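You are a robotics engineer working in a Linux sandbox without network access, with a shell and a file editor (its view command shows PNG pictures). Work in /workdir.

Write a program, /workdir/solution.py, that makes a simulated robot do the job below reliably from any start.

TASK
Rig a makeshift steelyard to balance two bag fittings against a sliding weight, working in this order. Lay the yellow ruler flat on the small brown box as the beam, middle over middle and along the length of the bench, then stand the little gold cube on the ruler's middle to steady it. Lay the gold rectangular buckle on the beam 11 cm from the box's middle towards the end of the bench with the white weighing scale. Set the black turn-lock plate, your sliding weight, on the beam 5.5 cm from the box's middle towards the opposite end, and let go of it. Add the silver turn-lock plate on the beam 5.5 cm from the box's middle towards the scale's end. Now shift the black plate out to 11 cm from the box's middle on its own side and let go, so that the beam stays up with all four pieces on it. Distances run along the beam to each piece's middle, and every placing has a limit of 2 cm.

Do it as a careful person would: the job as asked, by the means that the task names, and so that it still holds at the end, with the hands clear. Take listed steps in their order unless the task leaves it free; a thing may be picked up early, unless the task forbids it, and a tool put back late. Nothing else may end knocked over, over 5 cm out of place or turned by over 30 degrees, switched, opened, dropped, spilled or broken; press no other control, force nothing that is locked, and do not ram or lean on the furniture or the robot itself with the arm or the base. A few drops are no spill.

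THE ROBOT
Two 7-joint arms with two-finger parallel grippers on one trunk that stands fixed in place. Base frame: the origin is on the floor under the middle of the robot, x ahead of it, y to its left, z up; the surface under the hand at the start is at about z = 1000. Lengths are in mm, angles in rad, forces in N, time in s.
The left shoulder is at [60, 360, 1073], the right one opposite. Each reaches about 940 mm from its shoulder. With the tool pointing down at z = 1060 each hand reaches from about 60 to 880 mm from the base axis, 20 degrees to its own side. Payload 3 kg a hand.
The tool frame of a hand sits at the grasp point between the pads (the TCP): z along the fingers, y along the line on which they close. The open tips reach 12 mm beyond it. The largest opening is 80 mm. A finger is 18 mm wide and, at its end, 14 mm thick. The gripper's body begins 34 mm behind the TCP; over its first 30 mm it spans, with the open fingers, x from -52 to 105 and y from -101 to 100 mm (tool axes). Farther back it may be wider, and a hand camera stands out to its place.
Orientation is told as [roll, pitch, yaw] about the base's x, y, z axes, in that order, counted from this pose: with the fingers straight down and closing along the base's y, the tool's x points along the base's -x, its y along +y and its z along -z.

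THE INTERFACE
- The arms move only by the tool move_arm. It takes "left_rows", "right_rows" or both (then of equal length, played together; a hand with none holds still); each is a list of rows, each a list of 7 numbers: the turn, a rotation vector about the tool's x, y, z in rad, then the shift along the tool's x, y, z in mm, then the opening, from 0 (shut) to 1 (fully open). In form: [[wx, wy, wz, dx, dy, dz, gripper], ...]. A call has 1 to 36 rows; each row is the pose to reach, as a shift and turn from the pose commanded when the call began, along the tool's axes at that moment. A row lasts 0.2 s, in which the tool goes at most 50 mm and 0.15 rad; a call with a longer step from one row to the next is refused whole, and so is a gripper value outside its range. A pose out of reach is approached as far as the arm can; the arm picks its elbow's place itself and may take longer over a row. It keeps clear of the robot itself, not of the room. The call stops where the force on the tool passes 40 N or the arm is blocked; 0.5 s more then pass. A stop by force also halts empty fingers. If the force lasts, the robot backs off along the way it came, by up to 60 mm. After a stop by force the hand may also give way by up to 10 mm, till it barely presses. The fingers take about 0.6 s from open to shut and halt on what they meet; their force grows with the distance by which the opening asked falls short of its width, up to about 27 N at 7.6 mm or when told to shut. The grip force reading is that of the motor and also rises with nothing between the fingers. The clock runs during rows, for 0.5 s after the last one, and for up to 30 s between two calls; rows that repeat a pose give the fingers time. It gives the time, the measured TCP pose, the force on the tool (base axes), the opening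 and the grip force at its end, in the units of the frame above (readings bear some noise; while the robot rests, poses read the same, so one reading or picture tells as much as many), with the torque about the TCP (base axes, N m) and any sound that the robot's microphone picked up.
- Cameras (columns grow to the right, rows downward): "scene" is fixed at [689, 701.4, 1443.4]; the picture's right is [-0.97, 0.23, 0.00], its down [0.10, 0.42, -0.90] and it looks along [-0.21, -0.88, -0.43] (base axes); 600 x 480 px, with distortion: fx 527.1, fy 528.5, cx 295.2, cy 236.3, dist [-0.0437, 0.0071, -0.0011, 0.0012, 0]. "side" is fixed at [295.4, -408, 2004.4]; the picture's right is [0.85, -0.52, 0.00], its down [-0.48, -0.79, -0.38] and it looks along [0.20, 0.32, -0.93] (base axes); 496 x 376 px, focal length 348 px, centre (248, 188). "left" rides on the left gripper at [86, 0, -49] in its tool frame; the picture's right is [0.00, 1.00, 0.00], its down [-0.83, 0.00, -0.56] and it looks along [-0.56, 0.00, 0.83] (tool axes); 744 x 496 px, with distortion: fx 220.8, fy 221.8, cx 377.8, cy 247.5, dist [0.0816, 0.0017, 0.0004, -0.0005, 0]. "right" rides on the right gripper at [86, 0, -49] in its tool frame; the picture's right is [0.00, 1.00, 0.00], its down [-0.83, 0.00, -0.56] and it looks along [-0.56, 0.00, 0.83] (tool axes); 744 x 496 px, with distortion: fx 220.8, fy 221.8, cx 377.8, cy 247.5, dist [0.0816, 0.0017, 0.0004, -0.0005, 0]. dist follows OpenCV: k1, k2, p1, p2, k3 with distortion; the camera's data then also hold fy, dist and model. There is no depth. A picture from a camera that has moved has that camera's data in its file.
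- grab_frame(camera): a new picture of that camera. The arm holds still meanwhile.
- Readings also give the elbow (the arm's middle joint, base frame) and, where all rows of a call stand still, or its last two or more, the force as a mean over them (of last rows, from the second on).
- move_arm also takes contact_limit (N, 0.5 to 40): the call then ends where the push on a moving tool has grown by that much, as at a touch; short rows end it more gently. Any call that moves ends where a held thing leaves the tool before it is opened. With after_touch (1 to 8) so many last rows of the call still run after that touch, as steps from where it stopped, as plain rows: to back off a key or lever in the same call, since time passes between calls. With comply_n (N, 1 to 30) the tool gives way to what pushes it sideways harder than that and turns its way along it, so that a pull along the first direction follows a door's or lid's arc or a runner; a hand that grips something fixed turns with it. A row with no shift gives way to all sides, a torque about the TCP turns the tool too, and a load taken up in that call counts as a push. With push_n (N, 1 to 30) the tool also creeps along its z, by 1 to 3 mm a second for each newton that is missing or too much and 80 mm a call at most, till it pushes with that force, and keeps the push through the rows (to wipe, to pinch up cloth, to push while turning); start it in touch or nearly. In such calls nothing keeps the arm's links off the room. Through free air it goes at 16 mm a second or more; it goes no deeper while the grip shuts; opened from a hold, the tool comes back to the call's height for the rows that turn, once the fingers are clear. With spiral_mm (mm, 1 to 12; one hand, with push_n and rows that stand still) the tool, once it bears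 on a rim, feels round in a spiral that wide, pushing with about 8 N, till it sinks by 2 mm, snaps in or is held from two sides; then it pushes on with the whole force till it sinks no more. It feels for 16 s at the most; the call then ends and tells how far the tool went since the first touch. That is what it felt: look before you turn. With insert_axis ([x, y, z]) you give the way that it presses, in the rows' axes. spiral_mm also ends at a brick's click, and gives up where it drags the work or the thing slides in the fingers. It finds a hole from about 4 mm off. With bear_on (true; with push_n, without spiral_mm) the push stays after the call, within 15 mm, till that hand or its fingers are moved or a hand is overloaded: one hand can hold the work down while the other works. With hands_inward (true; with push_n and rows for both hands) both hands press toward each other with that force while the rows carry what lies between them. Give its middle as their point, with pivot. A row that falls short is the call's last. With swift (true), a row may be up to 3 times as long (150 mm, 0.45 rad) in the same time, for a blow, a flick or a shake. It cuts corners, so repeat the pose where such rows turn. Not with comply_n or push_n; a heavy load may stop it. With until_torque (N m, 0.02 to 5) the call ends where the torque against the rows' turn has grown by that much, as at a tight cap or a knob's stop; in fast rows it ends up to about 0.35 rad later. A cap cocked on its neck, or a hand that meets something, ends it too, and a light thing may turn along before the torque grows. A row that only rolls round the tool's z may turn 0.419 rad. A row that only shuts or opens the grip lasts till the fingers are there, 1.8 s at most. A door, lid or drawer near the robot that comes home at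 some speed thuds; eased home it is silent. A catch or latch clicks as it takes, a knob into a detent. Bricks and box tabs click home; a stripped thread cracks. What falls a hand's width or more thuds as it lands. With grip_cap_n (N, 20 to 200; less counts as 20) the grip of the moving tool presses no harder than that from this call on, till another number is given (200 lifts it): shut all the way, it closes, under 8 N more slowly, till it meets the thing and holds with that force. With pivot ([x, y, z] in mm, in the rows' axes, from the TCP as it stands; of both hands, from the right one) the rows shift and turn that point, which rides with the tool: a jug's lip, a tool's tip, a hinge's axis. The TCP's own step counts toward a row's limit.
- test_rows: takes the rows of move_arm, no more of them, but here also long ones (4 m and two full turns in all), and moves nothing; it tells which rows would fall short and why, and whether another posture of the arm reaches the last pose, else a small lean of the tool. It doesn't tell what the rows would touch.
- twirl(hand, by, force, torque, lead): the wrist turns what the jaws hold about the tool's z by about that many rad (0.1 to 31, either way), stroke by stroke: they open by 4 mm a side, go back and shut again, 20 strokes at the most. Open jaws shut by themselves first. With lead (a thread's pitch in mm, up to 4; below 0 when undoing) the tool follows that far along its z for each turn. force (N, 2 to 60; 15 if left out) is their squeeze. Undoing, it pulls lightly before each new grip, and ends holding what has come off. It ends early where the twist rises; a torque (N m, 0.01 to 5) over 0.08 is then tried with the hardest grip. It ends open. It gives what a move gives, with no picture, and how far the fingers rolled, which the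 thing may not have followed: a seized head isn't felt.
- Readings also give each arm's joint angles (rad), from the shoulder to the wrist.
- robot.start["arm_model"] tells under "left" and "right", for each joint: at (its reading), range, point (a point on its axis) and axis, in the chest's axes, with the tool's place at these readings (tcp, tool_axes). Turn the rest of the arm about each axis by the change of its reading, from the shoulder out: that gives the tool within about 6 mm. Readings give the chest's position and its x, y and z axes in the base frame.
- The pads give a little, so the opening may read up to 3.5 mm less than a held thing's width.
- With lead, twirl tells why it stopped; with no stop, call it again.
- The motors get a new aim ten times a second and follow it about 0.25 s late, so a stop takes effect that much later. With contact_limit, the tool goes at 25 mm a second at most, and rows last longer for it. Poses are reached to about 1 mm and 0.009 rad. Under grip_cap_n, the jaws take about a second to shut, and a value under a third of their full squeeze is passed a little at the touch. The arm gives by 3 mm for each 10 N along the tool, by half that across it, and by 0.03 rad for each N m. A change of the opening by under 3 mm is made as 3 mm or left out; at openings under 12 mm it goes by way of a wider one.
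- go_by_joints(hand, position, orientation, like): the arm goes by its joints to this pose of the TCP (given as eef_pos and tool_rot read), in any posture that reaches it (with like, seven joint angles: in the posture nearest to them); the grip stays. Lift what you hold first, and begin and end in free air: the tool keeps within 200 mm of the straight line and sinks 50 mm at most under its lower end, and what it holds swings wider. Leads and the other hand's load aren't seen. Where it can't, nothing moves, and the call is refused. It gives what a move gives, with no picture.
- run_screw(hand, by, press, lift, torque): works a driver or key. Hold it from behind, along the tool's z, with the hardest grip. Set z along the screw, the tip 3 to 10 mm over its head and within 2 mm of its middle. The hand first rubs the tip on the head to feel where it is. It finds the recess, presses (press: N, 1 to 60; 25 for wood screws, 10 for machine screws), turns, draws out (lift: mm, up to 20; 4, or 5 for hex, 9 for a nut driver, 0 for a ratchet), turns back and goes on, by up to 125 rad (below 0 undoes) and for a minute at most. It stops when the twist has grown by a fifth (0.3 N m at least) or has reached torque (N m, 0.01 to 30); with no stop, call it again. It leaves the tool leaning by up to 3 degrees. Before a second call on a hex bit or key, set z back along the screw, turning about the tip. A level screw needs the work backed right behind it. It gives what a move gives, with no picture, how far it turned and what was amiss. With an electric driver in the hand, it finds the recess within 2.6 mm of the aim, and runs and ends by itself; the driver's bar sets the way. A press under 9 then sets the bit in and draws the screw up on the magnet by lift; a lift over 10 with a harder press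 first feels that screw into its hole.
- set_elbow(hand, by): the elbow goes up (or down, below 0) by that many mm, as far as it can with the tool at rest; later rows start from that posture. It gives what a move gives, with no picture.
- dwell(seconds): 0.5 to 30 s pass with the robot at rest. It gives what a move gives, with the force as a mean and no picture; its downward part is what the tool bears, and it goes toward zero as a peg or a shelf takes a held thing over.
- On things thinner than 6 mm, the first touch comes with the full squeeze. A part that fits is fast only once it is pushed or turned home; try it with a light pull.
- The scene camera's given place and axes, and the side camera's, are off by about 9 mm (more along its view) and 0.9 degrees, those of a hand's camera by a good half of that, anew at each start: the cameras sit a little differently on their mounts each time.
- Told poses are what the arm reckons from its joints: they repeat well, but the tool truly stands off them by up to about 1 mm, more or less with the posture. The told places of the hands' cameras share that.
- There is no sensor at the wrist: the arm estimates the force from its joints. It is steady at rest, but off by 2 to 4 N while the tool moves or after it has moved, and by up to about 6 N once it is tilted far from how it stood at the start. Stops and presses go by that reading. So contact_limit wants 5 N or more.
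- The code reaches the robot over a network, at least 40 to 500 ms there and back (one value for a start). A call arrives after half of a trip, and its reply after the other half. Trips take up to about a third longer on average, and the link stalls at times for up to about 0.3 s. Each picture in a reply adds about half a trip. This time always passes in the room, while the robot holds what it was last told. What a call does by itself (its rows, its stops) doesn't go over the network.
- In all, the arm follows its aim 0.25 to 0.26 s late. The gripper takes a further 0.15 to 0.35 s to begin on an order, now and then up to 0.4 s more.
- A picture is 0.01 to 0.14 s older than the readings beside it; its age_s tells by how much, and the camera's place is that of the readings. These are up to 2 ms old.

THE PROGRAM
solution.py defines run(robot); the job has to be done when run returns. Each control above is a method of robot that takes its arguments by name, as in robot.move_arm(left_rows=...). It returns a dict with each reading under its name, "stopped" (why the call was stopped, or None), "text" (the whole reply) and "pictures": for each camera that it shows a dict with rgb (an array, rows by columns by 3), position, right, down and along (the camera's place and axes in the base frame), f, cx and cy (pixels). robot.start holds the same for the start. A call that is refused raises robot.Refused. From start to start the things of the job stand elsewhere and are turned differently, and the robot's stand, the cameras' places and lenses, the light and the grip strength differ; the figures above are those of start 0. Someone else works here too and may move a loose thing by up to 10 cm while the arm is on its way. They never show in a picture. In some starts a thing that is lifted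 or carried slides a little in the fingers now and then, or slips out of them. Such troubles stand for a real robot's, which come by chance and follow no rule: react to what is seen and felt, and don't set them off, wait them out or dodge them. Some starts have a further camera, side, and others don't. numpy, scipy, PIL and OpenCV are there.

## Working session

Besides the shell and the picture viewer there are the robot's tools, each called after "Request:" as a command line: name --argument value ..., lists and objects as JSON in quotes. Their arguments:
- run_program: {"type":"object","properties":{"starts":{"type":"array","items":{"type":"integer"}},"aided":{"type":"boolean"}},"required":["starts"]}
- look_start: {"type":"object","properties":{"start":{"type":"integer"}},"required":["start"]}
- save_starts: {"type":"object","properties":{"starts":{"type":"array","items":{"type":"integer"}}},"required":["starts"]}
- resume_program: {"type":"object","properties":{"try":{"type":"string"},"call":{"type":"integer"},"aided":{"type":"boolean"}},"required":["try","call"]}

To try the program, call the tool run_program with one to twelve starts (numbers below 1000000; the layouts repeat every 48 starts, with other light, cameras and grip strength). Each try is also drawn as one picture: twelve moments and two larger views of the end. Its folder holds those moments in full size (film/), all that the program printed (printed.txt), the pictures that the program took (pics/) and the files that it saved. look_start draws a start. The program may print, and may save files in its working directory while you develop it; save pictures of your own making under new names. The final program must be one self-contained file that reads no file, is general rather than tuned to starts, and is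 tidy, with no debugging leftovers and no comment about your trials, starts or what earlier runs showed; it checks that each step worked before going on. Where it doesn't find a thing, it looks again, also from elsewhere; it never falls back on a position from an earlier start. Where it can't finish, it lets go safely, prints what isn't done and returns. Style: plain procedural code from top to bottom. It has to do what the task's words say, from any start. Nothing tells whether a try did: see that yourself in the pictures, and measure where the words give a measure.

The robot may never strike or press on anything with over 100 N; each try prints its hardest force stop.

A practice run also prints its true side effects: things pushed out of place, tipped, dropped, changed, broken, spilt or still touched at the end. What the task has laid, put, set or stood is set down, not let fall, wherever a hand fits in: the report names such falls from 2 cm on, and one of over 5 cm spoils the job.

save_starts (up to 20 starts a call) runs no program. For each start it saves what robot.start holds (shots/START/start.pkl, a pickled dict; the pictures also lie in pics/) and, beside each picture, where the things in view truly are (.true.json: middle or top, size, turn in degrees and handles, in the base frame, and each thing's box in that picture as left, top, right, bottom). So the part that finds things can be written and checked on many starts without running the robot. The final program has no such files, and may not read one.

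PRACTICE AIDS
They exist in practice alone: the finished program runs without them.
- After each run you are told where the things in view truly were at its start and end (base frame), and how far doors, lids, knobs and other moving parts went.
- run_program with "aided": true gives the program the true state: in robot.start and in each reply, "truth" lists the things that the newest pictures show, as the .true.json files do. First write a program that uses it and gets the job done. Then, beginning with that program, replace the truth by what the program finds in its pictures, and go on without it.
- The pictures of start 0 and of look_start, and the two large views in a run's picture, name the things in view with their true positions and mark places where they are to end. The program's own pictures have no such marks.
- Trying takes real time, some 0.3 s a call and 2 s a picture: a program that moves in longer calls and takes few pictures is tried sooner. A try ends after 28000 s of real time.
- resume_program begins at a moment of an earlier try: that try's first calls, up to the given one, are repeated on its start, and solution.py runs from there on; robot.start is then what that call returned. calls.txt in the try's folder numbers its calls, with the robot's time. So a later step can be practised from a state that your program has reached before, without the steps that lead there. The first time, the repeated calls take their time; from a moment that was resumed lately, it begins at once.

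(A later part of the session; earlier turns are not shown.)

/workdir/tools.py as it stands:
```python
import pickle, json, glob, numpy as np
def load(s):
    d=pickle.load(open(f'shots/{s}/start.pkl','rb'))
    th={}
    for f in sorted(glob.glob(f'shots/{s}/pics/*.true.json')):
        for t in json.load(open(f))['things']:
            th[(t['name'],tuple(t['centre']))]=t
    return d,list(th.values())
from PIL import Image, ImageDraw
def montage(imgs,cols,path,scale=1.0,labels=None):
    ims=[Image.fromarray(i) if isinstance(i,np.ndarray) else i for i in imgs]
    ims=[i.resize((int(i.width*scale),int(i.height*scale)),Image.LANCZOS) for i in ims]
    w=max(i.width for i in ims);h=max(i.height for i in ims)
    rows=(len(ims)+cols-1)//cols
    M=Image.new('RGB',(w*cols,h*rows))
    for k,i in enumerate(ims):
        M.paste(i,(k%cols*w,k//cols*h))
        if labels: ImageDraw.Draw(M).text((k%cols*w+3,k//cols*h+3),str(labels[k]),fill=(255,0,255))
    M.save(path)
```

View /workdir/v/a.png

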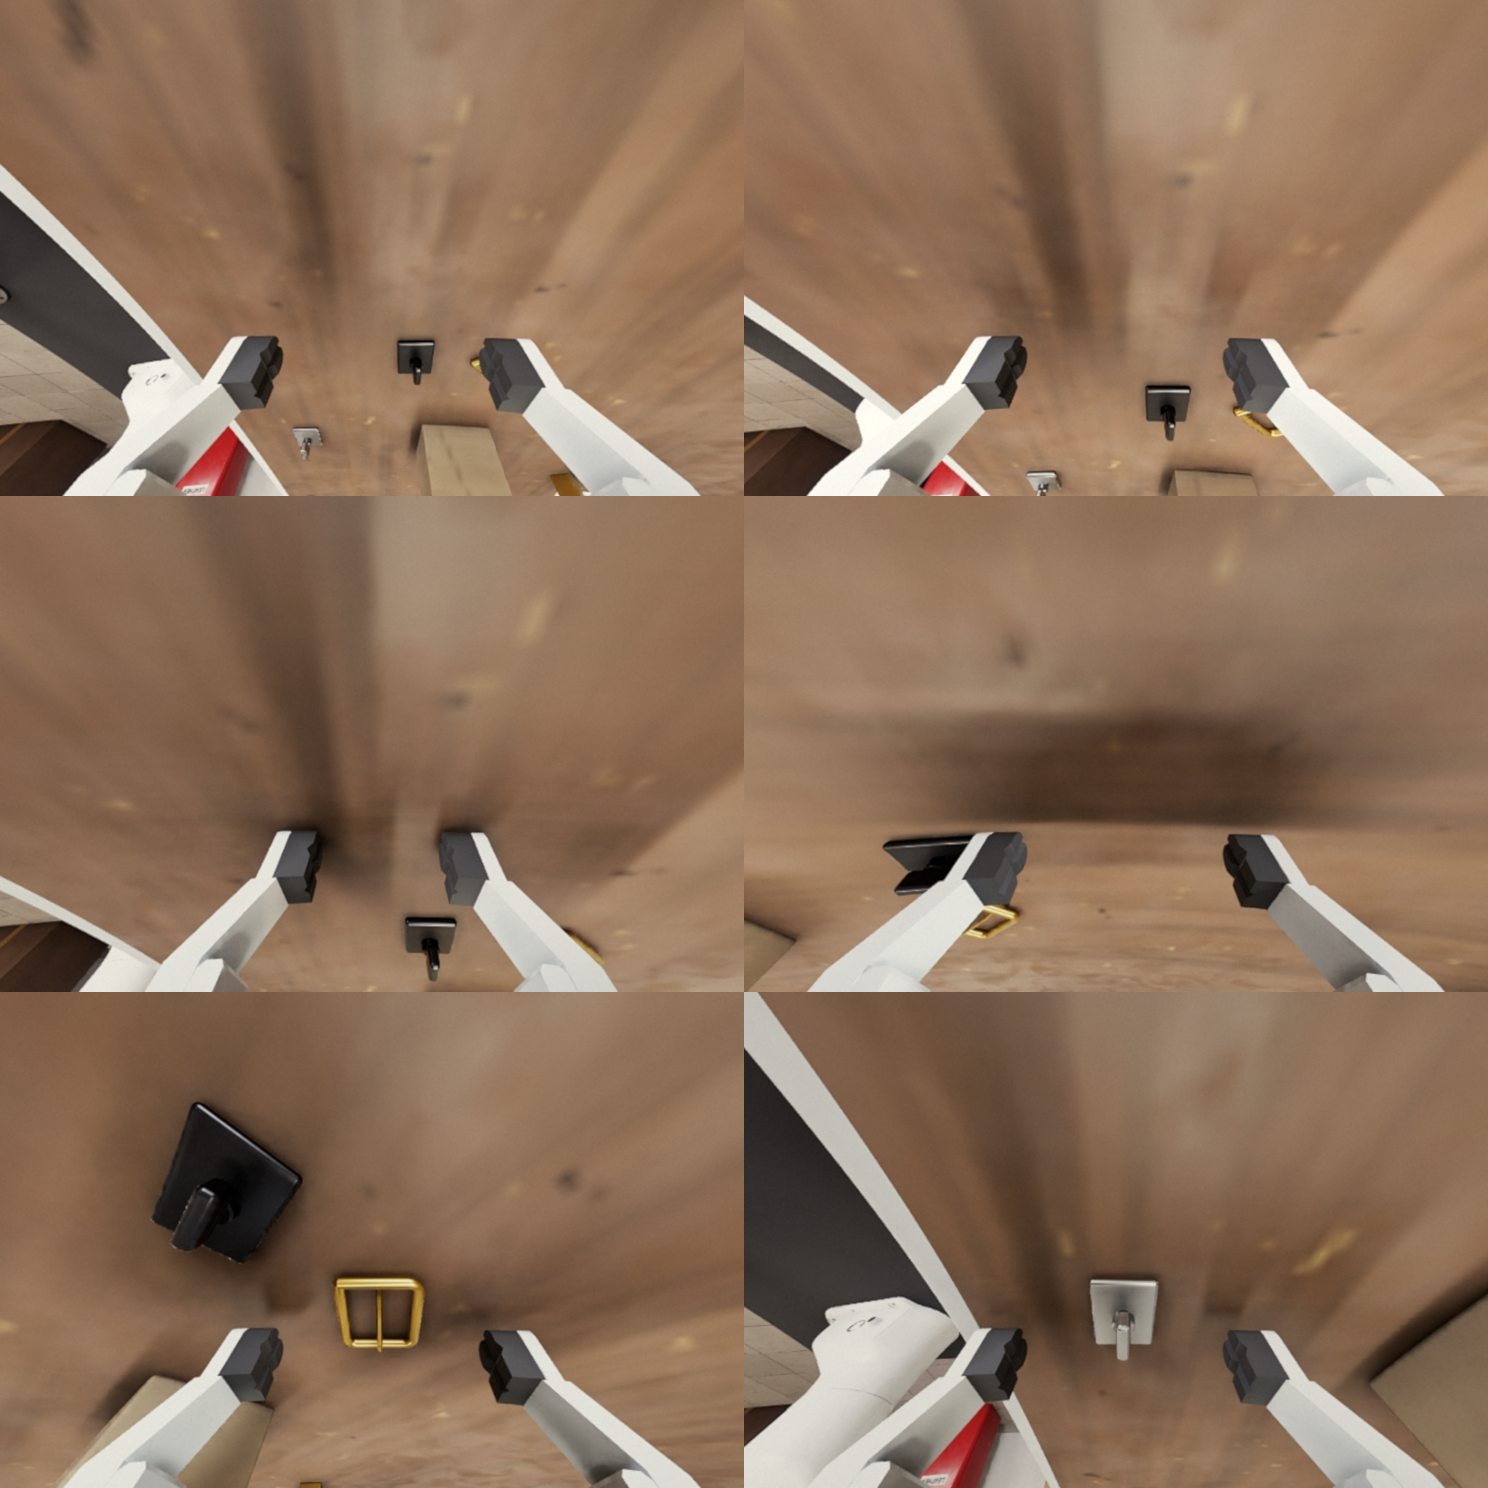

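View /workdir/v/b.png

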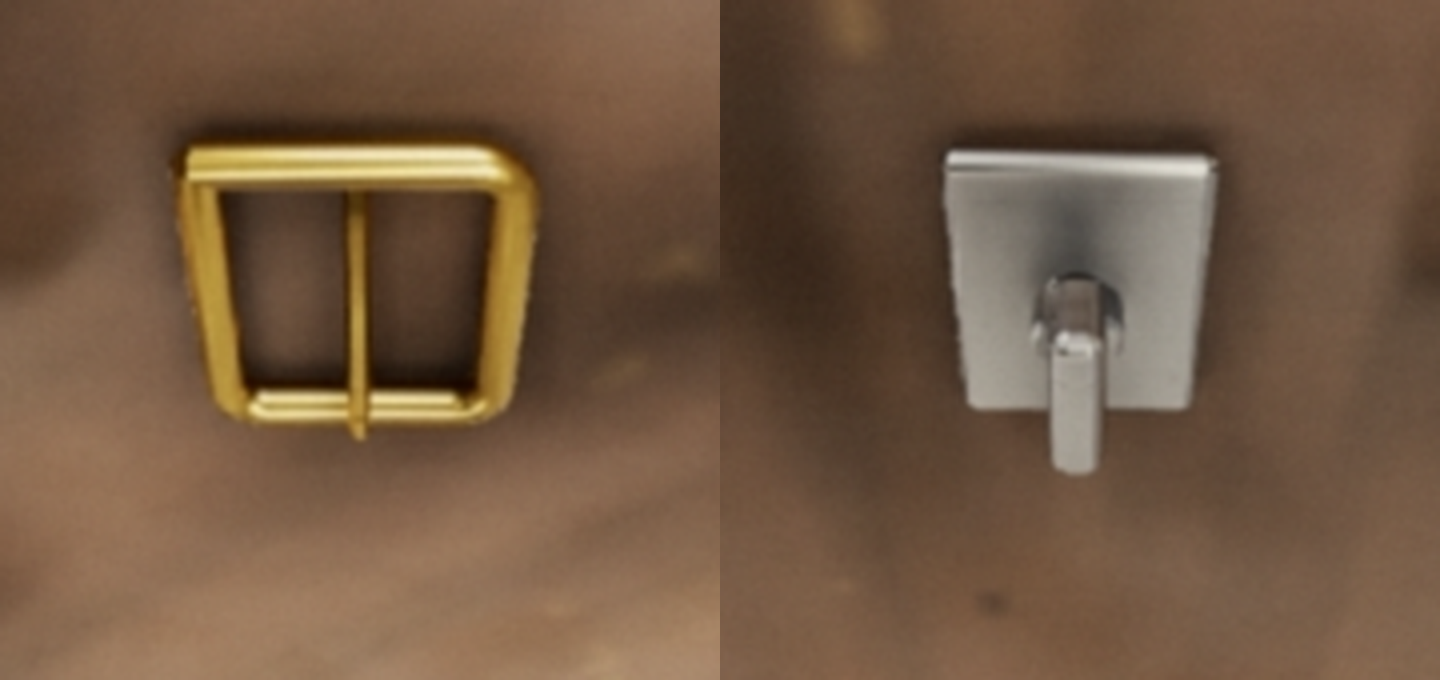

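```bash
cd /workdir; cat > solution.py <<'E'
import numpy as np, pickle, time
from scipy.spatial.transform import Rotation as Rot
R0=np.diag([-1.,1,-1])
def run(robot):
    st={'r':robot.start}
    def pose(h):
        r=st['r']; return np.array(r[h+'_eef_pos'],float), Rot.from_euler('xyz',r[h+'_tool_rot']).as_matrix()@R0
    def go(h,p,yaw,g,step=35,hold=0,lean=0,**kw):
        p0,Ra=pose(h); Rb=Rot.from_euler('z',yaw).as_matrix()@R0@Rot.from_euler('y',lean).as_matrix()
        w=Rot.from_matrix(Ra.T@Rb).as_rotvec(); d=Ra.T@(np.array(p)-p0)
        n=int(max(1,np.ceil(np.linalg.norm(d)/step),np.ceil(np.linalg.norm(w)/0.13)))
        rows=[list(w*k/n)+list(d*k/n)+[g] for k in range(1,n+1)]
        rows+=[rows[-1]]*hold
        r=robot.move_arm(**{h+'_rows':rows},**kw); st['r']=r
        print(h,np.round(p,1),'->',r[h+'_eef_pos'],r[h+'_tool_rot'],r[h+'_force'],r[h+'_width'],r[h+'_grasp_force'],(r['stopped'] or '')[:70],r['time'],[k for k in r if 'sound' in k or 'hear' in k])
        return r
    def grip(h,g):
        r=robot.move_arm(**{h+'_rows':[[0]*6+[g]]*2}); st['r']=r
        print(h,'grip',g,r[h+'_eef_pos'],r[h+'_force'],r[h+'_width'],r[h+'_grasp_force'],r['stopped'],r['time'])
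    def T(name,k=0):
        t=[t for t in st['r']['truth'] if t['name']==name][k]
        return np.array(t['centre']),np.radians(t['yaw'])
    def show():
        print('   ',' | '.join('%s %s y%d t%d'%(t['name'][:6],t['centre'],t['yaw'],t['tilt']) for t in st['r']['truth'] if t['name'] in('ruler','small brown box','letter die','buckle','turn-lock plate')))
    def wrap(a,c,per): return c+(a-c+per/2)%per-per/2
    def move(h,name,k,z,op,dst,per,yc,touch=False):
        p,y=T(name,k); y=wrap(y,yc,per)
        go(h,[p[0],p[1],1140],y,op); go(h,[p[0],p[1],1060],y,op,hold=8)
        p,y=T(name,k); y=wrap(y,yc,per)
        go(h,[p[0],p[1],z+10],y,op); go(h,[p[0],p[1],z],y,op,step=3); robot.grab_frame(camera=h)
        grip(h,0); show()
        go(h,[p[0],p[1],1130],y,0,step=20); show(); robot.grab_frame(camera=h)
        go(h,[dst[0],dst[1],1130],yc,0,step=25); show()
        go(h,[dst[0],dst[1],z+dst[2]+8],yc,0,step=10); robot.grab_frame(camera=h)
        if touch: go(h,[dst[0],dst[1],z+dst[2]-4],yc,0,step=1,contact_limit=5)
        else: go(h,[dst[0],dst[1],z+dst[2]+0.8],yc,0,step=2)
        show(); grip(h,op); show(); robot.grab_frame(camera=h)
        go(h,[dst[0],dst[1],1140],yc,op,step=15); show(); robot.grab_frame(camera=h)
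    H=np.pi/2
    b,_=T('small brown box')
    go('left',[500,300,1250],-H,1)
    move('right','ruler',0,1012.8,0.7,[b[0],b[1],70],np.pi,H,True)
    move('right','letter die',0,1017,0.6,[b[0],b[1],73],H,H,True)
    go('right',[500,-300,1250],H,1)
    move('left','buckle',0,1013,0.75,[b[0],b[1]+110,73],np.pi,-H)
    move('left','turn-lock plate',0,1019,0.35,[b[0],b[1]-55,73],np.pi,-H)
    move('left','turn-lock plate',1,1019,0.35,[b[0],b[1]+55,73],np.pi,-H)
    p,y=T('turn-lock plate',0)
    h='left'
    go(h,[p[0],p[1],1140],-H,0.35); go(h,[p[0],p[1],1092.5],-H,0.35,step=8); robot.grab_frame(camera=h); grip(h,0); show()
    go(h,[p[0],p[1],1100],-H,0,step=3); go(h,[b[0],b[1]-110,1100],-H,0,step=10); go(h,[b[0],b[1]-110,1093.3],-H,0,step=2); show(); grip(h,0.35); show()
    go(h,[b[0],b[1]-110,1150],-H,0.35,step=10); show(); robot.grab_frame(camera=h)
    go(h,[b[0]-60,b[1],1200],0,1); robot.grab_frame(camera=h)
    go('left',[500,130,1180],-H,1)
    go('right',[500,-130,1230],H,1,lean=-0.9); robot.grab_frame(camera='right')
    go('left',[500,130,1180],0,1); robot.grab_frame(camera='right'); robot.grab_frame(camera='scene')
E
```

```text
(no output)
```

Request:
run_program --starts '[6]' --aided true

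```text
start 6: the program ran to its end; ended at 134 s after 100 calls; force stops 0; side effects: none; picture: runs/004_start6/film.png
truly, at the start (base frame, mm): ruler middle [508.0, -364.0, 1001.0], turned -90.0 degrees; small brown box middle [670.0, 0.0, 1035.0], turned -90.0 degrees; letter die middle [728.0, -313.0, 1011.0], turned -41.0 degrees; buckle middle [513.0, 162.0, 1002.0], turned 63.0 degrees; turn-lock plate middle [590.0, 250.0, 1008.0], turned -90.0 degrees; turn-lock plate middle [510.0, 10.0, 1008.0], turned -90.0 degrees; counting scale tare key middle [553.0, 538.0, 1050.0], slid to -0.0 (shut 0.0, open 2.0); sample key middle [553.0, 566.0, 1050.0], slid to -0.0 (shut 0.0, open 2.0)
truly, at the end (base frame, mm): ruler middle [670.0, 0.0, 1071.0], turned -90.0 degrees; small brown box middle [670.0, 0.0, 1035.0], turned -90.0 degrees; letter die middle [670.0, -1.0, 1084.0], turned 0.0 degrees; buckle middle [670.0, 110.0, 1075.0], turned 91.0 degrees; turn-lock plate middle [669.0, -109.0, 1081.0], turned -90.0 degrees; turn-lock plate middle [671.0, 56.0, 1081.0], turned -90.0 degrees
truly, parts that move: counting scale tare key slides from 0 (shut) to 2 (open) mm: -0 at the start, -0 to -0 on the way, -0 at the end; sample key slides from 0 (shut) to 2 (open) mm: -0 at the start, -0 to -0 on the way, -0 at the end; counting scale pan slides from -2 (shut) to 12 (open) mm: 0.5 at the start, 0.5 to 0.5 on the way, 0.5 at the end
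669.8, 54.9, 1140.5] [-0.002, -0.002, -1.567] [0.5, -0.1, -0.7] 28.3 0.1  109.1 []
    ruler [670.0, 0.0, 1071.0] y-90 t0 | small  [670.0, 0.0, 1035.0] y-90 t0 | letter [670.0, -1.0, 1084.0] y0 t0 | buckle [670.0, 110.0, 1075.0] y91 t0 | turn-l [670.0, -55.0, 1081.0] y-90 t0 | turn-l [670.0, 56.0, 1081.0] y-90 t0
left [ 670.  -55. 1140.] -> [669.4, -54.1, 1138.8] [-0.002, 0.0, -1.574] [-0.1, 0.3, 0.3] 28.3 0.0  110.7 []
left [ 670.   -55.  1092.5] -> [670.4, -55.4, 1092.7] [0.005, 0.002, -1.576] [-0.3, -0.3, 1.7] 28.3 0.2  112.5 []
left grip 0 [670.4, -55.5, 1092.8] [-0.2, -0.4, 1.4] 5.3 23.8 None 114.0
    ruler [670.0, 0.0, 1071.0] y-90 t0 | small  [670.0, 0.0, 1035.0] y-90 t0 | letter [670.0, -1.0, 1084.0] y0 t0 | buckle [670.0, 110.0, 1075.0] y91 t0 | turn-l [670.0, -55.0, 1081.0] y-90 t0 | turn-l [670.0, 56.0, 1081.0] y-90 t0
left [ 670.  -55. 1100.] -> [670.3, -54.8, 1100.4] [-0.004, -0.002, -1.567] [0.1, -1.0, -0.8] 5.3 23.9  115.2 []
left [ 670. -110. 1100.] -> [669.0, -110.1, 1099.6] [0.01, -0.002, -1.575] [0.3, 0.7, 0.5] 5.3 24.5  117.1 []
left [ 670.  -110.  1093.3] -> [668.4, -109.5, 1093.2] [-0.005, 0.006, -1.565] [0.7, -0.7, -0.7] 5.3 23.7  118.6 []
    ruler [670.0, 0.0, 1071.0] y-90 t0 | small  [670.0, 0.0, 1035.0] y-90 t0 | letter [670.0, -1.0, 1084.0] y0 t0 | buckle [670.0, 110.0, 1075.0] y91 t0 | turn-l [668.0, -109.0, 1082.0] y-90 t1 | turn-l [671.0, 56.0, 1081.0] y-90 t0
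left grip 0.35 [668.6, -109.6, 1093.3] [0.8, -0.8, -0.3] 28.3 0.1 None 120.2
    ruler [670.0, 0.0, 1071.0] y-90 t0 | small  [670.0, 0.0, 1035.0] y-90 t0 | letter [670.0, -1.0, 1084.0] y0 t0 | buckle [670.0, 110.0, 1075.0] y91 t0 | turn-l [669.0, -109.0, 1081.0] y-90 t0 | turn-l [671.0, 56.0, 1081.0] y-90 t0
left [ 670. -110. 1150.] -> [668.6, -109.6, 1093.2] [-0.005, 0.006, -1.565] [0.7, -0.8, -0.4] 28.3 0.0  121.0 []
    ruler [670.0, 0.0, 1071.0] y-90 t0 | small  [670.0, 0.0, 1035.0] y-90 t0 | letter [670.0, -1.0, 1084.0] y0 t0 | buckle [670.0, 110.0, 1075.0] y91 t0 | turn-l [669.0, -109.0, 1081.0] y-90 t0 | turn-l [671.0, 56.0, 1081.0] y-90 t0
left [ 610.    0. 1200.] -> [610.2, 1.3, 1199.7] [-0.005, -0.002, 0.0] [1.7, -1.4, -0.3] 79.8 0.1  124.4 []
left [ 500  130 1180] -> [500.7, 130.5, 1180.2] [-0.005, 0.0, -1.581] [1.1, -0.5, 0.5] 79.8 0.1  127.8 []
right [ 500 -130 1230] -> [499.9, -131.0, 1230.5] [0.0, -0.9, 1.576] [-2.3, -0.9, -0.4] 79.8 0.1  129.8 []
left [ 500  130 1180] -> [499.7, 130.0, 1180.4] [0.004, -0.002, 0.003] [-0.3, -0.6, 0.4] 79.8 0.0  133.2 []
```

```bash
cd /workdir/runs/004_start6; grep -v '^    ruler' printed.txt | cut -c1-200 | head -64; grep '^    ruler' printed.txt | head -22 | cut -c1-215; ls pics | grep png | tr '\n' ' '
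```

```text
left [ 500  300 1250] -> [500.3, 300.1, 1250.5] [-0.004, -0.004, -1.571] [1.0, -0.7, -0.8] 80.0 0.0  3.2 []
right [ 508. -364. 1140.] -> [507.6, -363.9, 1140.4] [-0.005, -0.002, 1.575] [-1.8, 0.2, 0.0] 55.9 0.0  6.4 []
right [ 508. -364. 1060.] -> [508.1, -364.5, 1059.6] [0.003, 0.002, 1.571] [-0.1, 0.4, -0.8] 55.9 0.1  9.2 []
right [ 508.  -364.  1022.8] -> [507.3, -364.0, 1022.8] [0.003, 0.002, 1.571] [0.9, 0.2, -0.8] 55.9 0.1  10.2 []
right [ 508.  -364.  1012.8] -> [508.5, -364.0, 1012.6] [0.003, 0.002, 1.571] [1.1, 0.4, -1.1] 55.9 0.0  11.6 []
right grip 0 [508.7, -363.9, 1013.0] [0.4, -0.4, -1.2] 32.9 24.4 None 13.7
right [ 508. -364. 1130.] -> [507.8, -363.8, 1129.3] [0.003, 0.002, 1.574] [-0.3, 2.5, -2.2] 32.9 24.4  15.5 []
right [ 670.    0. 1130.] -> [670.2, -0.6, 1132.4] [-0.004, 0.0, 1.572] [-0.7, 0.9, -2.3] 32.9 24.0  19.5 []
right [ 670.     0.  1090.8] -> [670.3, -0.0, 1090.3] [-0.002, 0.0, 1.572] [-0.1, 2.6, -0.6] 32.9 24.2  21.1 []
right [ 670.     0.  1078.8] -> [670.3, 0.1, 1085.2] [-0.002, 0.0, 1.572] [-0.3, 2.0, 0.8] 0.0 18.1 stopped in row 6 (right hand): the held thing left the tool; the comma 22.7 []
right grip 0.7 [670.3, 0.2, 1085.2] [-0.2, 2.1, 0.1] 56.1 0.0 None 24.4
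right [ 670.    0. 1140.] -> [670.1, 0.2, 1139.6] [-0.002, 0.0, 1.572] [1.0, 0.7, -2.0] 56.1 0.1  26.1 []
right [ 728. -313. 1140.] -> [727.4, -312.9, 1140.7] [0.007, 0.002, 0.857] [-1.5, 0.5, -1.6] 48.1 0.0  28.9 []
right [ 728. -313. 1060.] -> [728.0, -313.2, 1059.9] [-0.009, -0.001, 0.852] [-0.1, -0.2, -2.0] 48.1 0.1  31.6 []
right [ 728. -313. 1027.] -> [728.4, -313.6, 1026.9] [0.003, 0.002, 0.852] [0.0, 1.7, -2.4] 48.1 0.1  32.6 []
right [ 728. -313. 1017.] -> [728.1, -312.9, 1016.7] [0.003, 0.002, 0.861] [-0.7, 1.6, -2.1] 48.1 0.1  34.0 []
right grip 0 [728.0, -312.8, 1016.7] [-0.6, 1.6, -2.0] 21.6 23.8 None 35.6
right [ 728. -313. 1130.] -> [727.3, -313.4, 1130.4] [0.002, 0.0, 0.852] [0.5, -0.1, -3.9] 21.6 23.8  37.4 []
right [ 670.    0. 1130.] -> [669.7, 0.2, 1130.4] [-0.007, -0.003, 1.569] [-0.5, 1.2, -2.0] 21.6 23.9  40.8 []
right [ 670.    0. 1098.] -> [670.3, 0.0, 1097.2] [-0.002, 0.004, 1.575] [-1.5, 1.2, -3.2] 21.6 23.9  42.2 []
right [ 670.    0. 1086.] -> [669.8, -0.6, 1089.5] [0.0, 0.0, 1.569] [0.2, 1.3, -1.2] 21.6 24.2 stopped in row 12 (right hand): the force on the tool changed by as mu 45.5 []
right grip 0.6 [669.8, -0.6, 1089.5] [-0.1, 1.4, -2.8] 47.6 0.0 None 47.0
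right [ 670.    0. 1140.] -> [670.3, 1.1, 1139.1] [0.0, 0.0, 1.569] [0.1, 1.0, -2.0] 47.6 0.1  48.5 []
right [ 500 -300 1250] -> [501.1, -301.1, 1250.5] [0.003, -0.002, 1.571] [0.2, 0.6, -2.8] 79.8 0.1  51.5 []
left [ 513.  162. 1140.] -> [512.0, 161.3, 1140.4] [0.0, -0.002, -2.042] [0.2, 1.7, 0.0] 60.0 0.1  53.3 []
left [ 513.  162. 1060.] -> [513.1, 162.4, 1059.9] [0.002, 0.002, -2.04] [1.5, -0.1, 1.0] 60.0 0.1  56.2 []
left [ 513.  162. 1023.] -> [513.6, 162.2, 1022.3] [0.002, 0.002, -2.04] [-0.1, 0.2, 1.1] 60.0 0.1  57.2 []
left [ 513.  162. 1013.] -> [513.0, 161.6, 1013.8] [-0.004, -0.005, -2.049] [-0.5, 0.3, 1.6] 60.0 0.1  58.6 []
left grip 0 [513.0, 161.6, 1013.7] [-0.5, 0.2, 1.6] 36.1 23.6 None 60.8
left [ 513.  162. 1130.] -> [512.8, 162.2, 1129.9] [-0.002, 0.002, -2.039] [0.3, 0.4, -2.0] 36.1 23.9  62.6 []
left [ 670.  110. 1130.] -> [669.7, 109.5, 1130.3] [0.004, -0.002, -1.573] [-0.6, 0.3, -0.1] 36.1 23.9  64.9 []
left [ 670.  110. 1094.] -> [670.0, 110.9, 1094.6] [0.004, -0.004, -1.573] [0.7, -0.4, 1.8] 36.1 24.1  66.4 []
left [ 670.   110.  1086.8] -> [670.1, 109.6, 1086.4] [-0.007, 0.003, -1.564] [-1.0, 0.9, 2.2] 36.1 24.1  67.9 []
left grip 0.75 [670.1, 109.6, 1086.4] [-0.8, 0.9, 1.7] 60.0 0.1 None 69.3
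left [ 670.  110. 1140.] -> [669.9, 109.7, 1139.6] [0.003, 0.003, -1.573] [-0.2, -0.8, -0.3] 60.0 0.0  70.9 []
left [ 590.  250. 1140.] -> [589.8, 249.9, 1140.0] [0.002, -0.001, -1.575] [1.7, -2.1, 1.0] 28.1 0.0  72.7 []
left [ 590.  250. 1060.] -> [590.0, 250.0, 1060.1] [-0.003, 0.001, -1.566] [0.7, -1.0, 0.5] 28.1 0.0  75.5 []
left [ 590.  250. 1029.] -> [590.1, 249.7, 1029.7] [0.0, 0.002, -1.575] [0.6, 0.5, 1.0] 28.1 0.0  76.3 []
left [ 590.  250. 1019.] -> [589.9, 249.9, 1018.9] [-0.002, 0.002, -1.566] [0.8, -0.1, 1.8] 28.1 0.0  77.7 []
left grip 0 [589.9, 249.9, 1018.7] [0.9, 0.0, 1.9] 5.3 25.1 None 79.3
left [ 590.  250. 1130.] -> [589.8, 250.9, 1129.6] [0.0, -0.005, -1.573] [-0.4, -0.8, -1.8] 5.3 23.5  81.1 []
left [ 670.  -55. 1130.] -> [669.7, -54.3, 1130.6] [0.007, 0.0, -1.571] [1.0, 1.7, 0.3] 5.3 23.8  84.5 []
left [ 670.  -55. 1100.] -> [670.5, -55.1, 1099.6] [-0.003, -0.002, -1.571] [0.0, 0.9, 0.7] 5.3 24.0  85.9 []
left [ 670.   -55.  1092.8] -> [669.6, -55.2, 1093.2] [-0.003, -0.002, -1.573] [-0.9, 1.3, 0.9] 5.3 24.3  87.5 []
left grip 0.35 [669.6, -55.2, 1093.3] [-1.0, 1.2, 1.4] 28.3 0.2 None 88.9
left [ 670.  -55. 1140.] -> [670.0, -55.5, 1139.5] [-0.003, 0.005, -1.573] [0.1, -0.9, -1.0] 28.3 0.1  90.5 []
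left [ 510.   10. 1140.] -> [509.8, 9.1, 1138.8] [0.007, 0.0, -1.562] [1.9, -0.9, 0.4] 28.3 0.0  92.3 []
left [ 510.   10. 1060.] -> [510.1, 10.0, 1060.8] [-0.003, -0.002, -1.571] [0.4, 1.1, 1.4] 28.3 0.0  95.1 []
left [ 510.   10. 1029.] -> [509.7, 10.6, 1029.8] [-0.003, -0.002, -1.571] [-0.9, -0.3, 1.4] 28.3 0.0  95.9 []
left [ 510.   10. 1019.] -> [509.6, 9.7, 1017.2] [0.003, 0.001, -1.573] [-0.2, -0.6, 1.4] 28.3 0.0  97.3 []
left grip 0 [509.6, 9.9, 1017.6] [-0.2, -1.0, 1.2] 5.3 24.1 None 99.1
left [ 510.   10. 1130.] -> [511.3, 9.1, 1130.4] [-0.005, 0.005, -1.571] [-0.3, 0.2, -1.2] 5.3 24.0  100.9 []
left [ 670.   55. 1130.] -> [669.6, 55.3, 1130.0] [0.002, 0.0, -1.573] [-1.5, -0.1, -0.3] 5.3 24.2  103.1 []
left [ 670.   55. 1100.] -> [669.6, 54.3, 1100.0] [0.002, 0.0, -1.573] [-0.3, 0.4, 0.6] 5.3 23.9  104.5 []
left [ 670.    55.  1092.8] -> [670.4, 55.1, 1093.6] [0.004, 0.0, -1.573] [-0.5, -0.3, 0.8] 5.3 24.0  106.1 []
left grip 0.35 [670.5, 55.1, 1093.3] [-0.3, -0.6, 1.2] 28.3 0.0 None 107.5
left [ 670.   55. 1140.] -> [669.8, 54.9, 1140.5] [-0.002, -0.002, -1.567] [0.5, -0.1, -0.7] 28.3 0.1  109.1 []
left [ 670.  -55. 1140.] -> [669.4, -54.1, 1138.8] [-0.002, 0.0, -1.574] [-0.1, 0.3, 0.3] 28.3 0.0  110.7 []
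left [ 670.   -55.  1092.5] -> [670.4, -55.4, 1092.7] [0.005, 0.002, -1.576] [-0.3, -0.3, 1.7] 28.3 0.2  112.5 []
left grip 0 [670.4, -55.5, 1092.8] [-0.2, -0.4, 1.4] 5.3 23.8 None 114.0
left [ 670.  -55. 1100.] -> [670.3, -54.8, 1100.4] [-0.004, -0.002, -1.567] [0.1, -1.0, -0.8] 5.3 23.9  115.2 []
left [ 670. -110. 1100.] -> [669.0, -110.1, 1099.6] [0.01, -0.002, -1.575] [0.3, 0.7, 0.5] 5.3 24.5  117.1 []
left [ 670.  -110.  1093.3] -> [668.4, -109.5, 1093.2] [-0.005, 0.006, -1.565] [0.7, -0.7, -0.7] 5.3 23.7  118.6 []
left grip 0.35 [668.6, -109.6, 1093.3] [0.8, -0.8, -0.3] 28.3 0.1 None 120.2
    ruler [509.0, -364.0, 1002.0] y-90 t0 | small  [670.0, 0.0, 1035.0] y-90 t0 | letter [728.0, -313.0, 1011.0] y-41 t0 | buckle [513.0, 162.0, 1002.0] y63 t0 | turn-l [590.0, 250.0, 1008.0] y-90 t0 | turn-l [510.0
    ruler [508.0, -364.0, 1118.0] y-89 t1 | small  [670.0, 0.0, 1035.0] y-90 t0 | letter [728.0, -313.0, 1011.0] y-41 t0 | buckle [513.0, 162.0, 1002.0] y63 t0 | turn-l [590.0, 250.0, 1008.0] y-90 t0 | turn-l [510.0
    ruler [670.0, -1.0, 1121.0] y-90 t0 | small  [670.0, 0.0, 1035.0] y-90 t0 | letter [728.0, -313.0, 1011.0] y-41 t0 | buckle [513.0, 162.0, 1002.0] y63 t0 | turn-l [590.0, 250.0, 1008.0] y-90 t0 | turn-l [510.0, 
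    ruler [671.0, 0.0, 1071.0] y-90 t0 | small  [670.0, 0.0, 1035.0] y-90 t0 | letter [728.0, -313.0, 1011.0] y-41 t0 | buckle [513.0, 162.0, 1002.0] y63 t0 | turn-l [590.0, 250.0, 1008.0] y-90 t0 | turn-l [510.0, 1
    ruler [670.0, 0.0, 1071.0] y-90 t0 | small  [670.0, 0.0, 1035.0] y-90 t0 | letter [728.0, -313.0, 1011.0] y-41 t0 | buckle [513.0, 162.0, 1002.0] y63 t0 | turn-l [590.0, 250.0, 1008.0] y-90 t0 | turn-l [510.0, 1
    ruler [670.0, 0.0, 1071.0] y-90 t0 | small  [670.0, 0.0, 1035.0] y-90 t0 | letter [728.0, -313.0, 1011.0] y-41 t0 | buckle [513.0, 162.0, 1002.0] y63 t0 | turn-l [590.0, 250.0, 1008.0] y-90 t0 | turn-l [510.0, 1
    ruler [670.0, 0.0, 1071.0] y-90 t0 | small  [670.0, 0.0, 1035.0] y-90 t0 | letter [728.0, -313.0, 1011.0] y-41 t0 | buckle [513.0, 162.0, 1002.0] y63 t0 | turn-l [590.0, 250.0, 1008.0] y-90 t0 | turn-l [510.0, 1
    ruler [670.0, 0.0, 1071.0] y-90 t0 | small  [670.0, 0.0, 1035.0] y-90 t0 | letter [727.0, -314.0, 1125.0] y-41 t0 | buckle [513.0, 162.0, 1002.0] y63 t0 | turn-l [590.0, 250.0, 1008.0] y-90 t0 | turn-l [510.0, 1
    ruler [670.0, 0.0, 1071.0] y-90 t0 | small  [670.0, 0.0, 1035.0] y-90 t0 | letter [670.0, 0.0, 1125.0] y0 t1 | buckle [513.0, 162.0, 1002.0] y63 t0 | turn-l [590.0, 250.0, 1008.0] y-90 t0 | turn-l [510.0, 10.0, 
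    ruler [670.0, 0.0, 1071.0] y-90 t0 | small  [670.0, 0.0, 1035.0] y-90 t0 | letter [670.0, -1.0, 1084.0] y0 t0 | buckle [513.0, 162.0, 1002.0] y63 t0 | turn-l [590.0, 250.0, 1008.0] y-90 t0 | turn-l [510.0, 10.0,
    ruler [670.0, 0.0, 1071.0] y-90 t0 | small  [670.0, 0.0, 1035.0] y-90 t0 | letter [670.0, -1.0, 1084.0] y0 t0 | buckle [513.0, 162.0, 1002.0] y63 t0 | turn-l [590.0, 250.0, 1008.0] y-90 t0 | turn-l [510.0, 10.0,
    ruler [670.0, 0.0, 1071.0] y-90 t0 | small  [670.0, 0.0, 1035.0] y-90 t0 | letter [670.0, -1.0, 1084.0] y0 t0 | buckle [513.0, 162.0, 1002.0] y63 t0 | turn-l [590.0, 250.0, 1008.0] y-90 t0 | turn-l [510.0, 10.0,
    ruler [670.0, 0.0, 1071.0] y-90 t0 | small  [670.0, 0.0, 1035.0] y-90 t0 | letter [670.0, -1.0, 1084.0] y0 t0 | buckle [513.0, 162.0, 1003.0] y63 t0 | turn-l [590.0, 250.0, 1008.0] y-90 t0 | turn-l [510.0, 10.0,
    ruler [670.0, 0.0, 1071.0] y-90 t0 | small  [670.0, 0.0, 1035.0] y-90 t0 | letter [670.0, -1.0, 1084.0] y0 t0 | buckle [513.0, 163.0, 1119.0] y64 t0 | turn-l [590.0, 250.0, 1008.0] y-90 t0 | turn-l [510.0, 10.0,
    ruler [670.0, 0.0, 1071.0] y-90 t0 | small  [670.0, 0.0, 1035.0] y-90 t0 | letter [670.0, -1.0, 1084.0] y0 t0 | buckle [670.0, 110.0, 1119.0] y90 t0 | turn-l [590.0, 250.0, 1008.0] y-90 t0 | turn-l [510.0, 10.0,
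    ruler [670.0, 0.0, 1071.0] y-90 t0 | small  [670.0, 0.0, 1035.0] y-90 t0 | letter [670.0, -1.0, 1084.0] y0 t0 | buckle [670.0, 110.0, 1075.0] y91 t0 | turn-l [590.0, 250.0, 1008.0] y-90 t0 | turn-l [510.0, 10.0,
    ruler [670.0, 0.0, 1071.0] y-90 t0 | small  [670.0, 0.0, 1035.0] y-90 t0 | letter [670.0, -1.0, 1084.0] y0 t0 | buckle [670.0, 110.0, 1075.0] y91 t0 | turn-l [590.0, 250.0, 1008.0] y-90 t0 | turn-l [510.0, 10.0,
    ruler [670.0, 0.0, 1071.0] y-90 t0 | small  [670.0, 0.0, 1035.0] y-90 t0 | letter [670.0, -1.0, 1084.0] y0 t0 | buckle [670.0, 110.0, 1075.0] y91 t0 | turn-l [590.0, 250.0, 1008.0] y-90 t0 | turn-l [510.0, 10.0,
    ruler [670.0, 0.0, 1071.0] y-90 t0 | small  [670.0, 0.0, 1035.0] y-90 t0 | letter [670.0, -1.0, 1084.0] y0 t0 | buckle [670.0, 110.0, 1075.0] y91 t0 | turn-l [590.0, 250.0, 1008.0] y-90 t0 | turn-l [510.0, 10.0,
    ruler [670.0, 0.0, 1071.0] y-90 t0 | small  [670.0, 0.0, 1035.0] y-90 t0 | letter [670.0, -1.0, 1084.0] y0 t0 | buckle [670.0, 110.0, 1075.0] y91 t0 | turn-l [590.0, 251.0, 1119.0] y-90 t0 | turn-l [510.0, 10.0,
    ruler [670.0, 0.0, 1071.0] y-90 t0 | small  [670.0, 0.0, 1035.0] y-90 t0 | letter [670.0, -1.0, 1084.0] y0 t0 | buckle [670.0, 110.0, 1075.0] y91 t0 | turn-l [670.0, -54.0, 1121.0] y-90 t1 | turn-l [510.0, 10.0,
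    ruler [670.0, 0.0, 1071.0] y-90 t0 | small  [670.0, 0.0, 1035.0] y-90 t0 | letter [670.0, -1.0, 1084.0] y0 t0 | buckle [670.0, 110.0, 1075.0] y91 t0 | turn-l [670.0, -55.0, 1083.0] y-90 t0 | turn-l [510.0, 10.0,
000_left.png 000_right.png 000_scene.png 000_side.png 008_right.png 011_right.png 015_right.png 018_right.png 021_right.png 027_right.png 031_right.png 034_right.png 038_right.png 040_right.png 048_left.png 052_left.png 055_left.png 059_left.png 061_left.png 067_left.png 071_left.png 074_left.png 078_left.png 080_left.png 086_left.png 090_left.png 093_left.png 097_left.png 099_left.png 102_left.png 111_left.png 113_left.png 117_right.png 119_right.png 120_scene.png 
```

View /workdir/runs/004_start6/film.png

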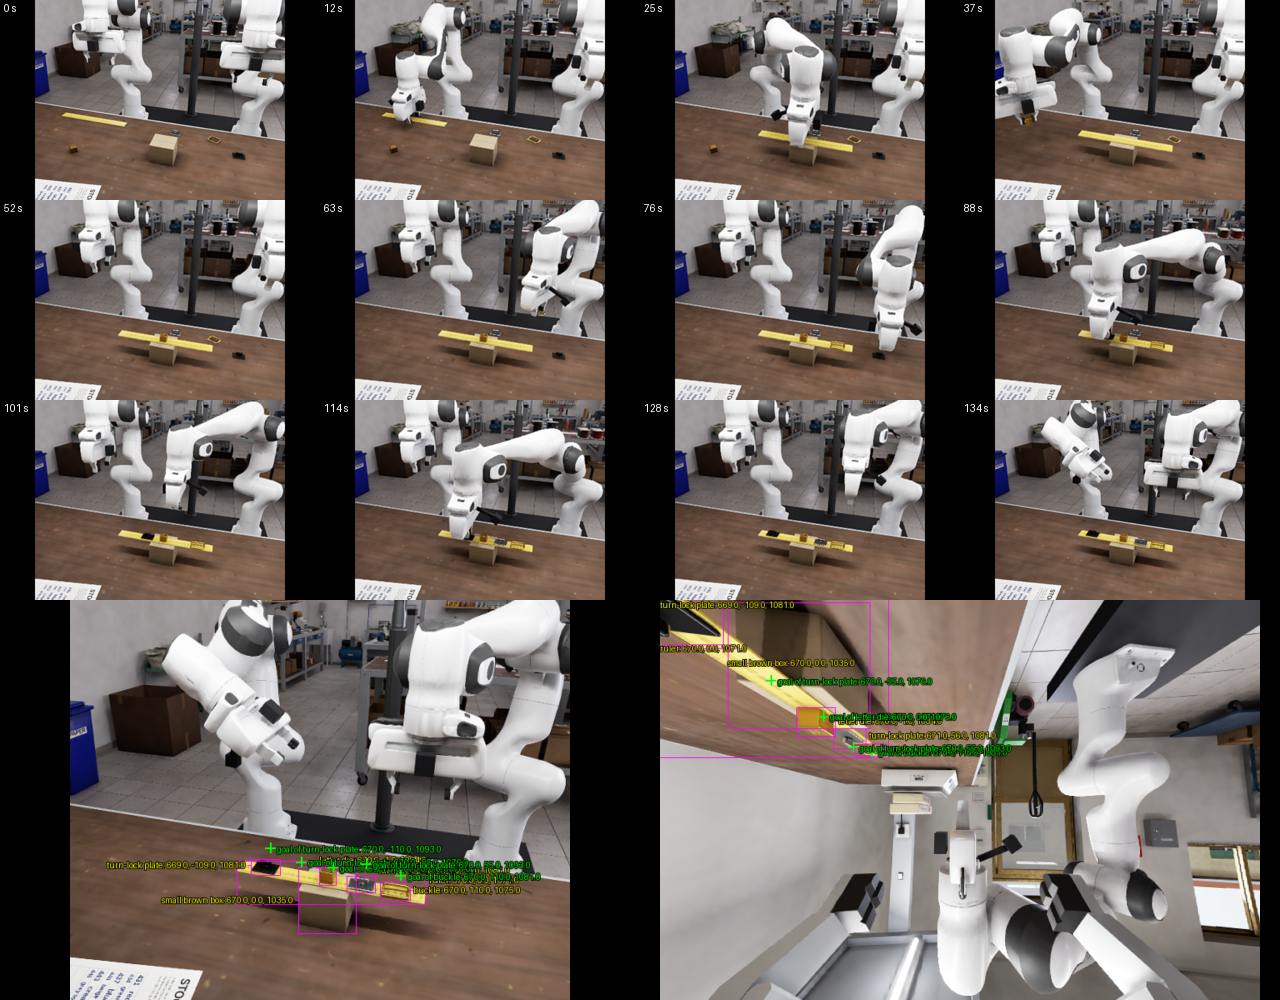

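```bash
cd /workdir; python3 -c "
from tools import *
P='runs/004_start6/pics/'
ims=[Image.open(P+n+'.png').convert('RGB') for n in ['008_right','011_right','015_right','018_right','031_right','034_right','052_left','055_left','071_left','074_left','090_left','093_left']]
montage([i.crop((230,230,530,496)) for i in ims],4,'v/a.png',1.5)
ims=[Image.open(P+n+'.png').convert('RGB') for n in ['117_right','119_right','113_left','111_left']]
montage(ims,2,'v/b.png',1.1)
"
```

```text
(no output)
```

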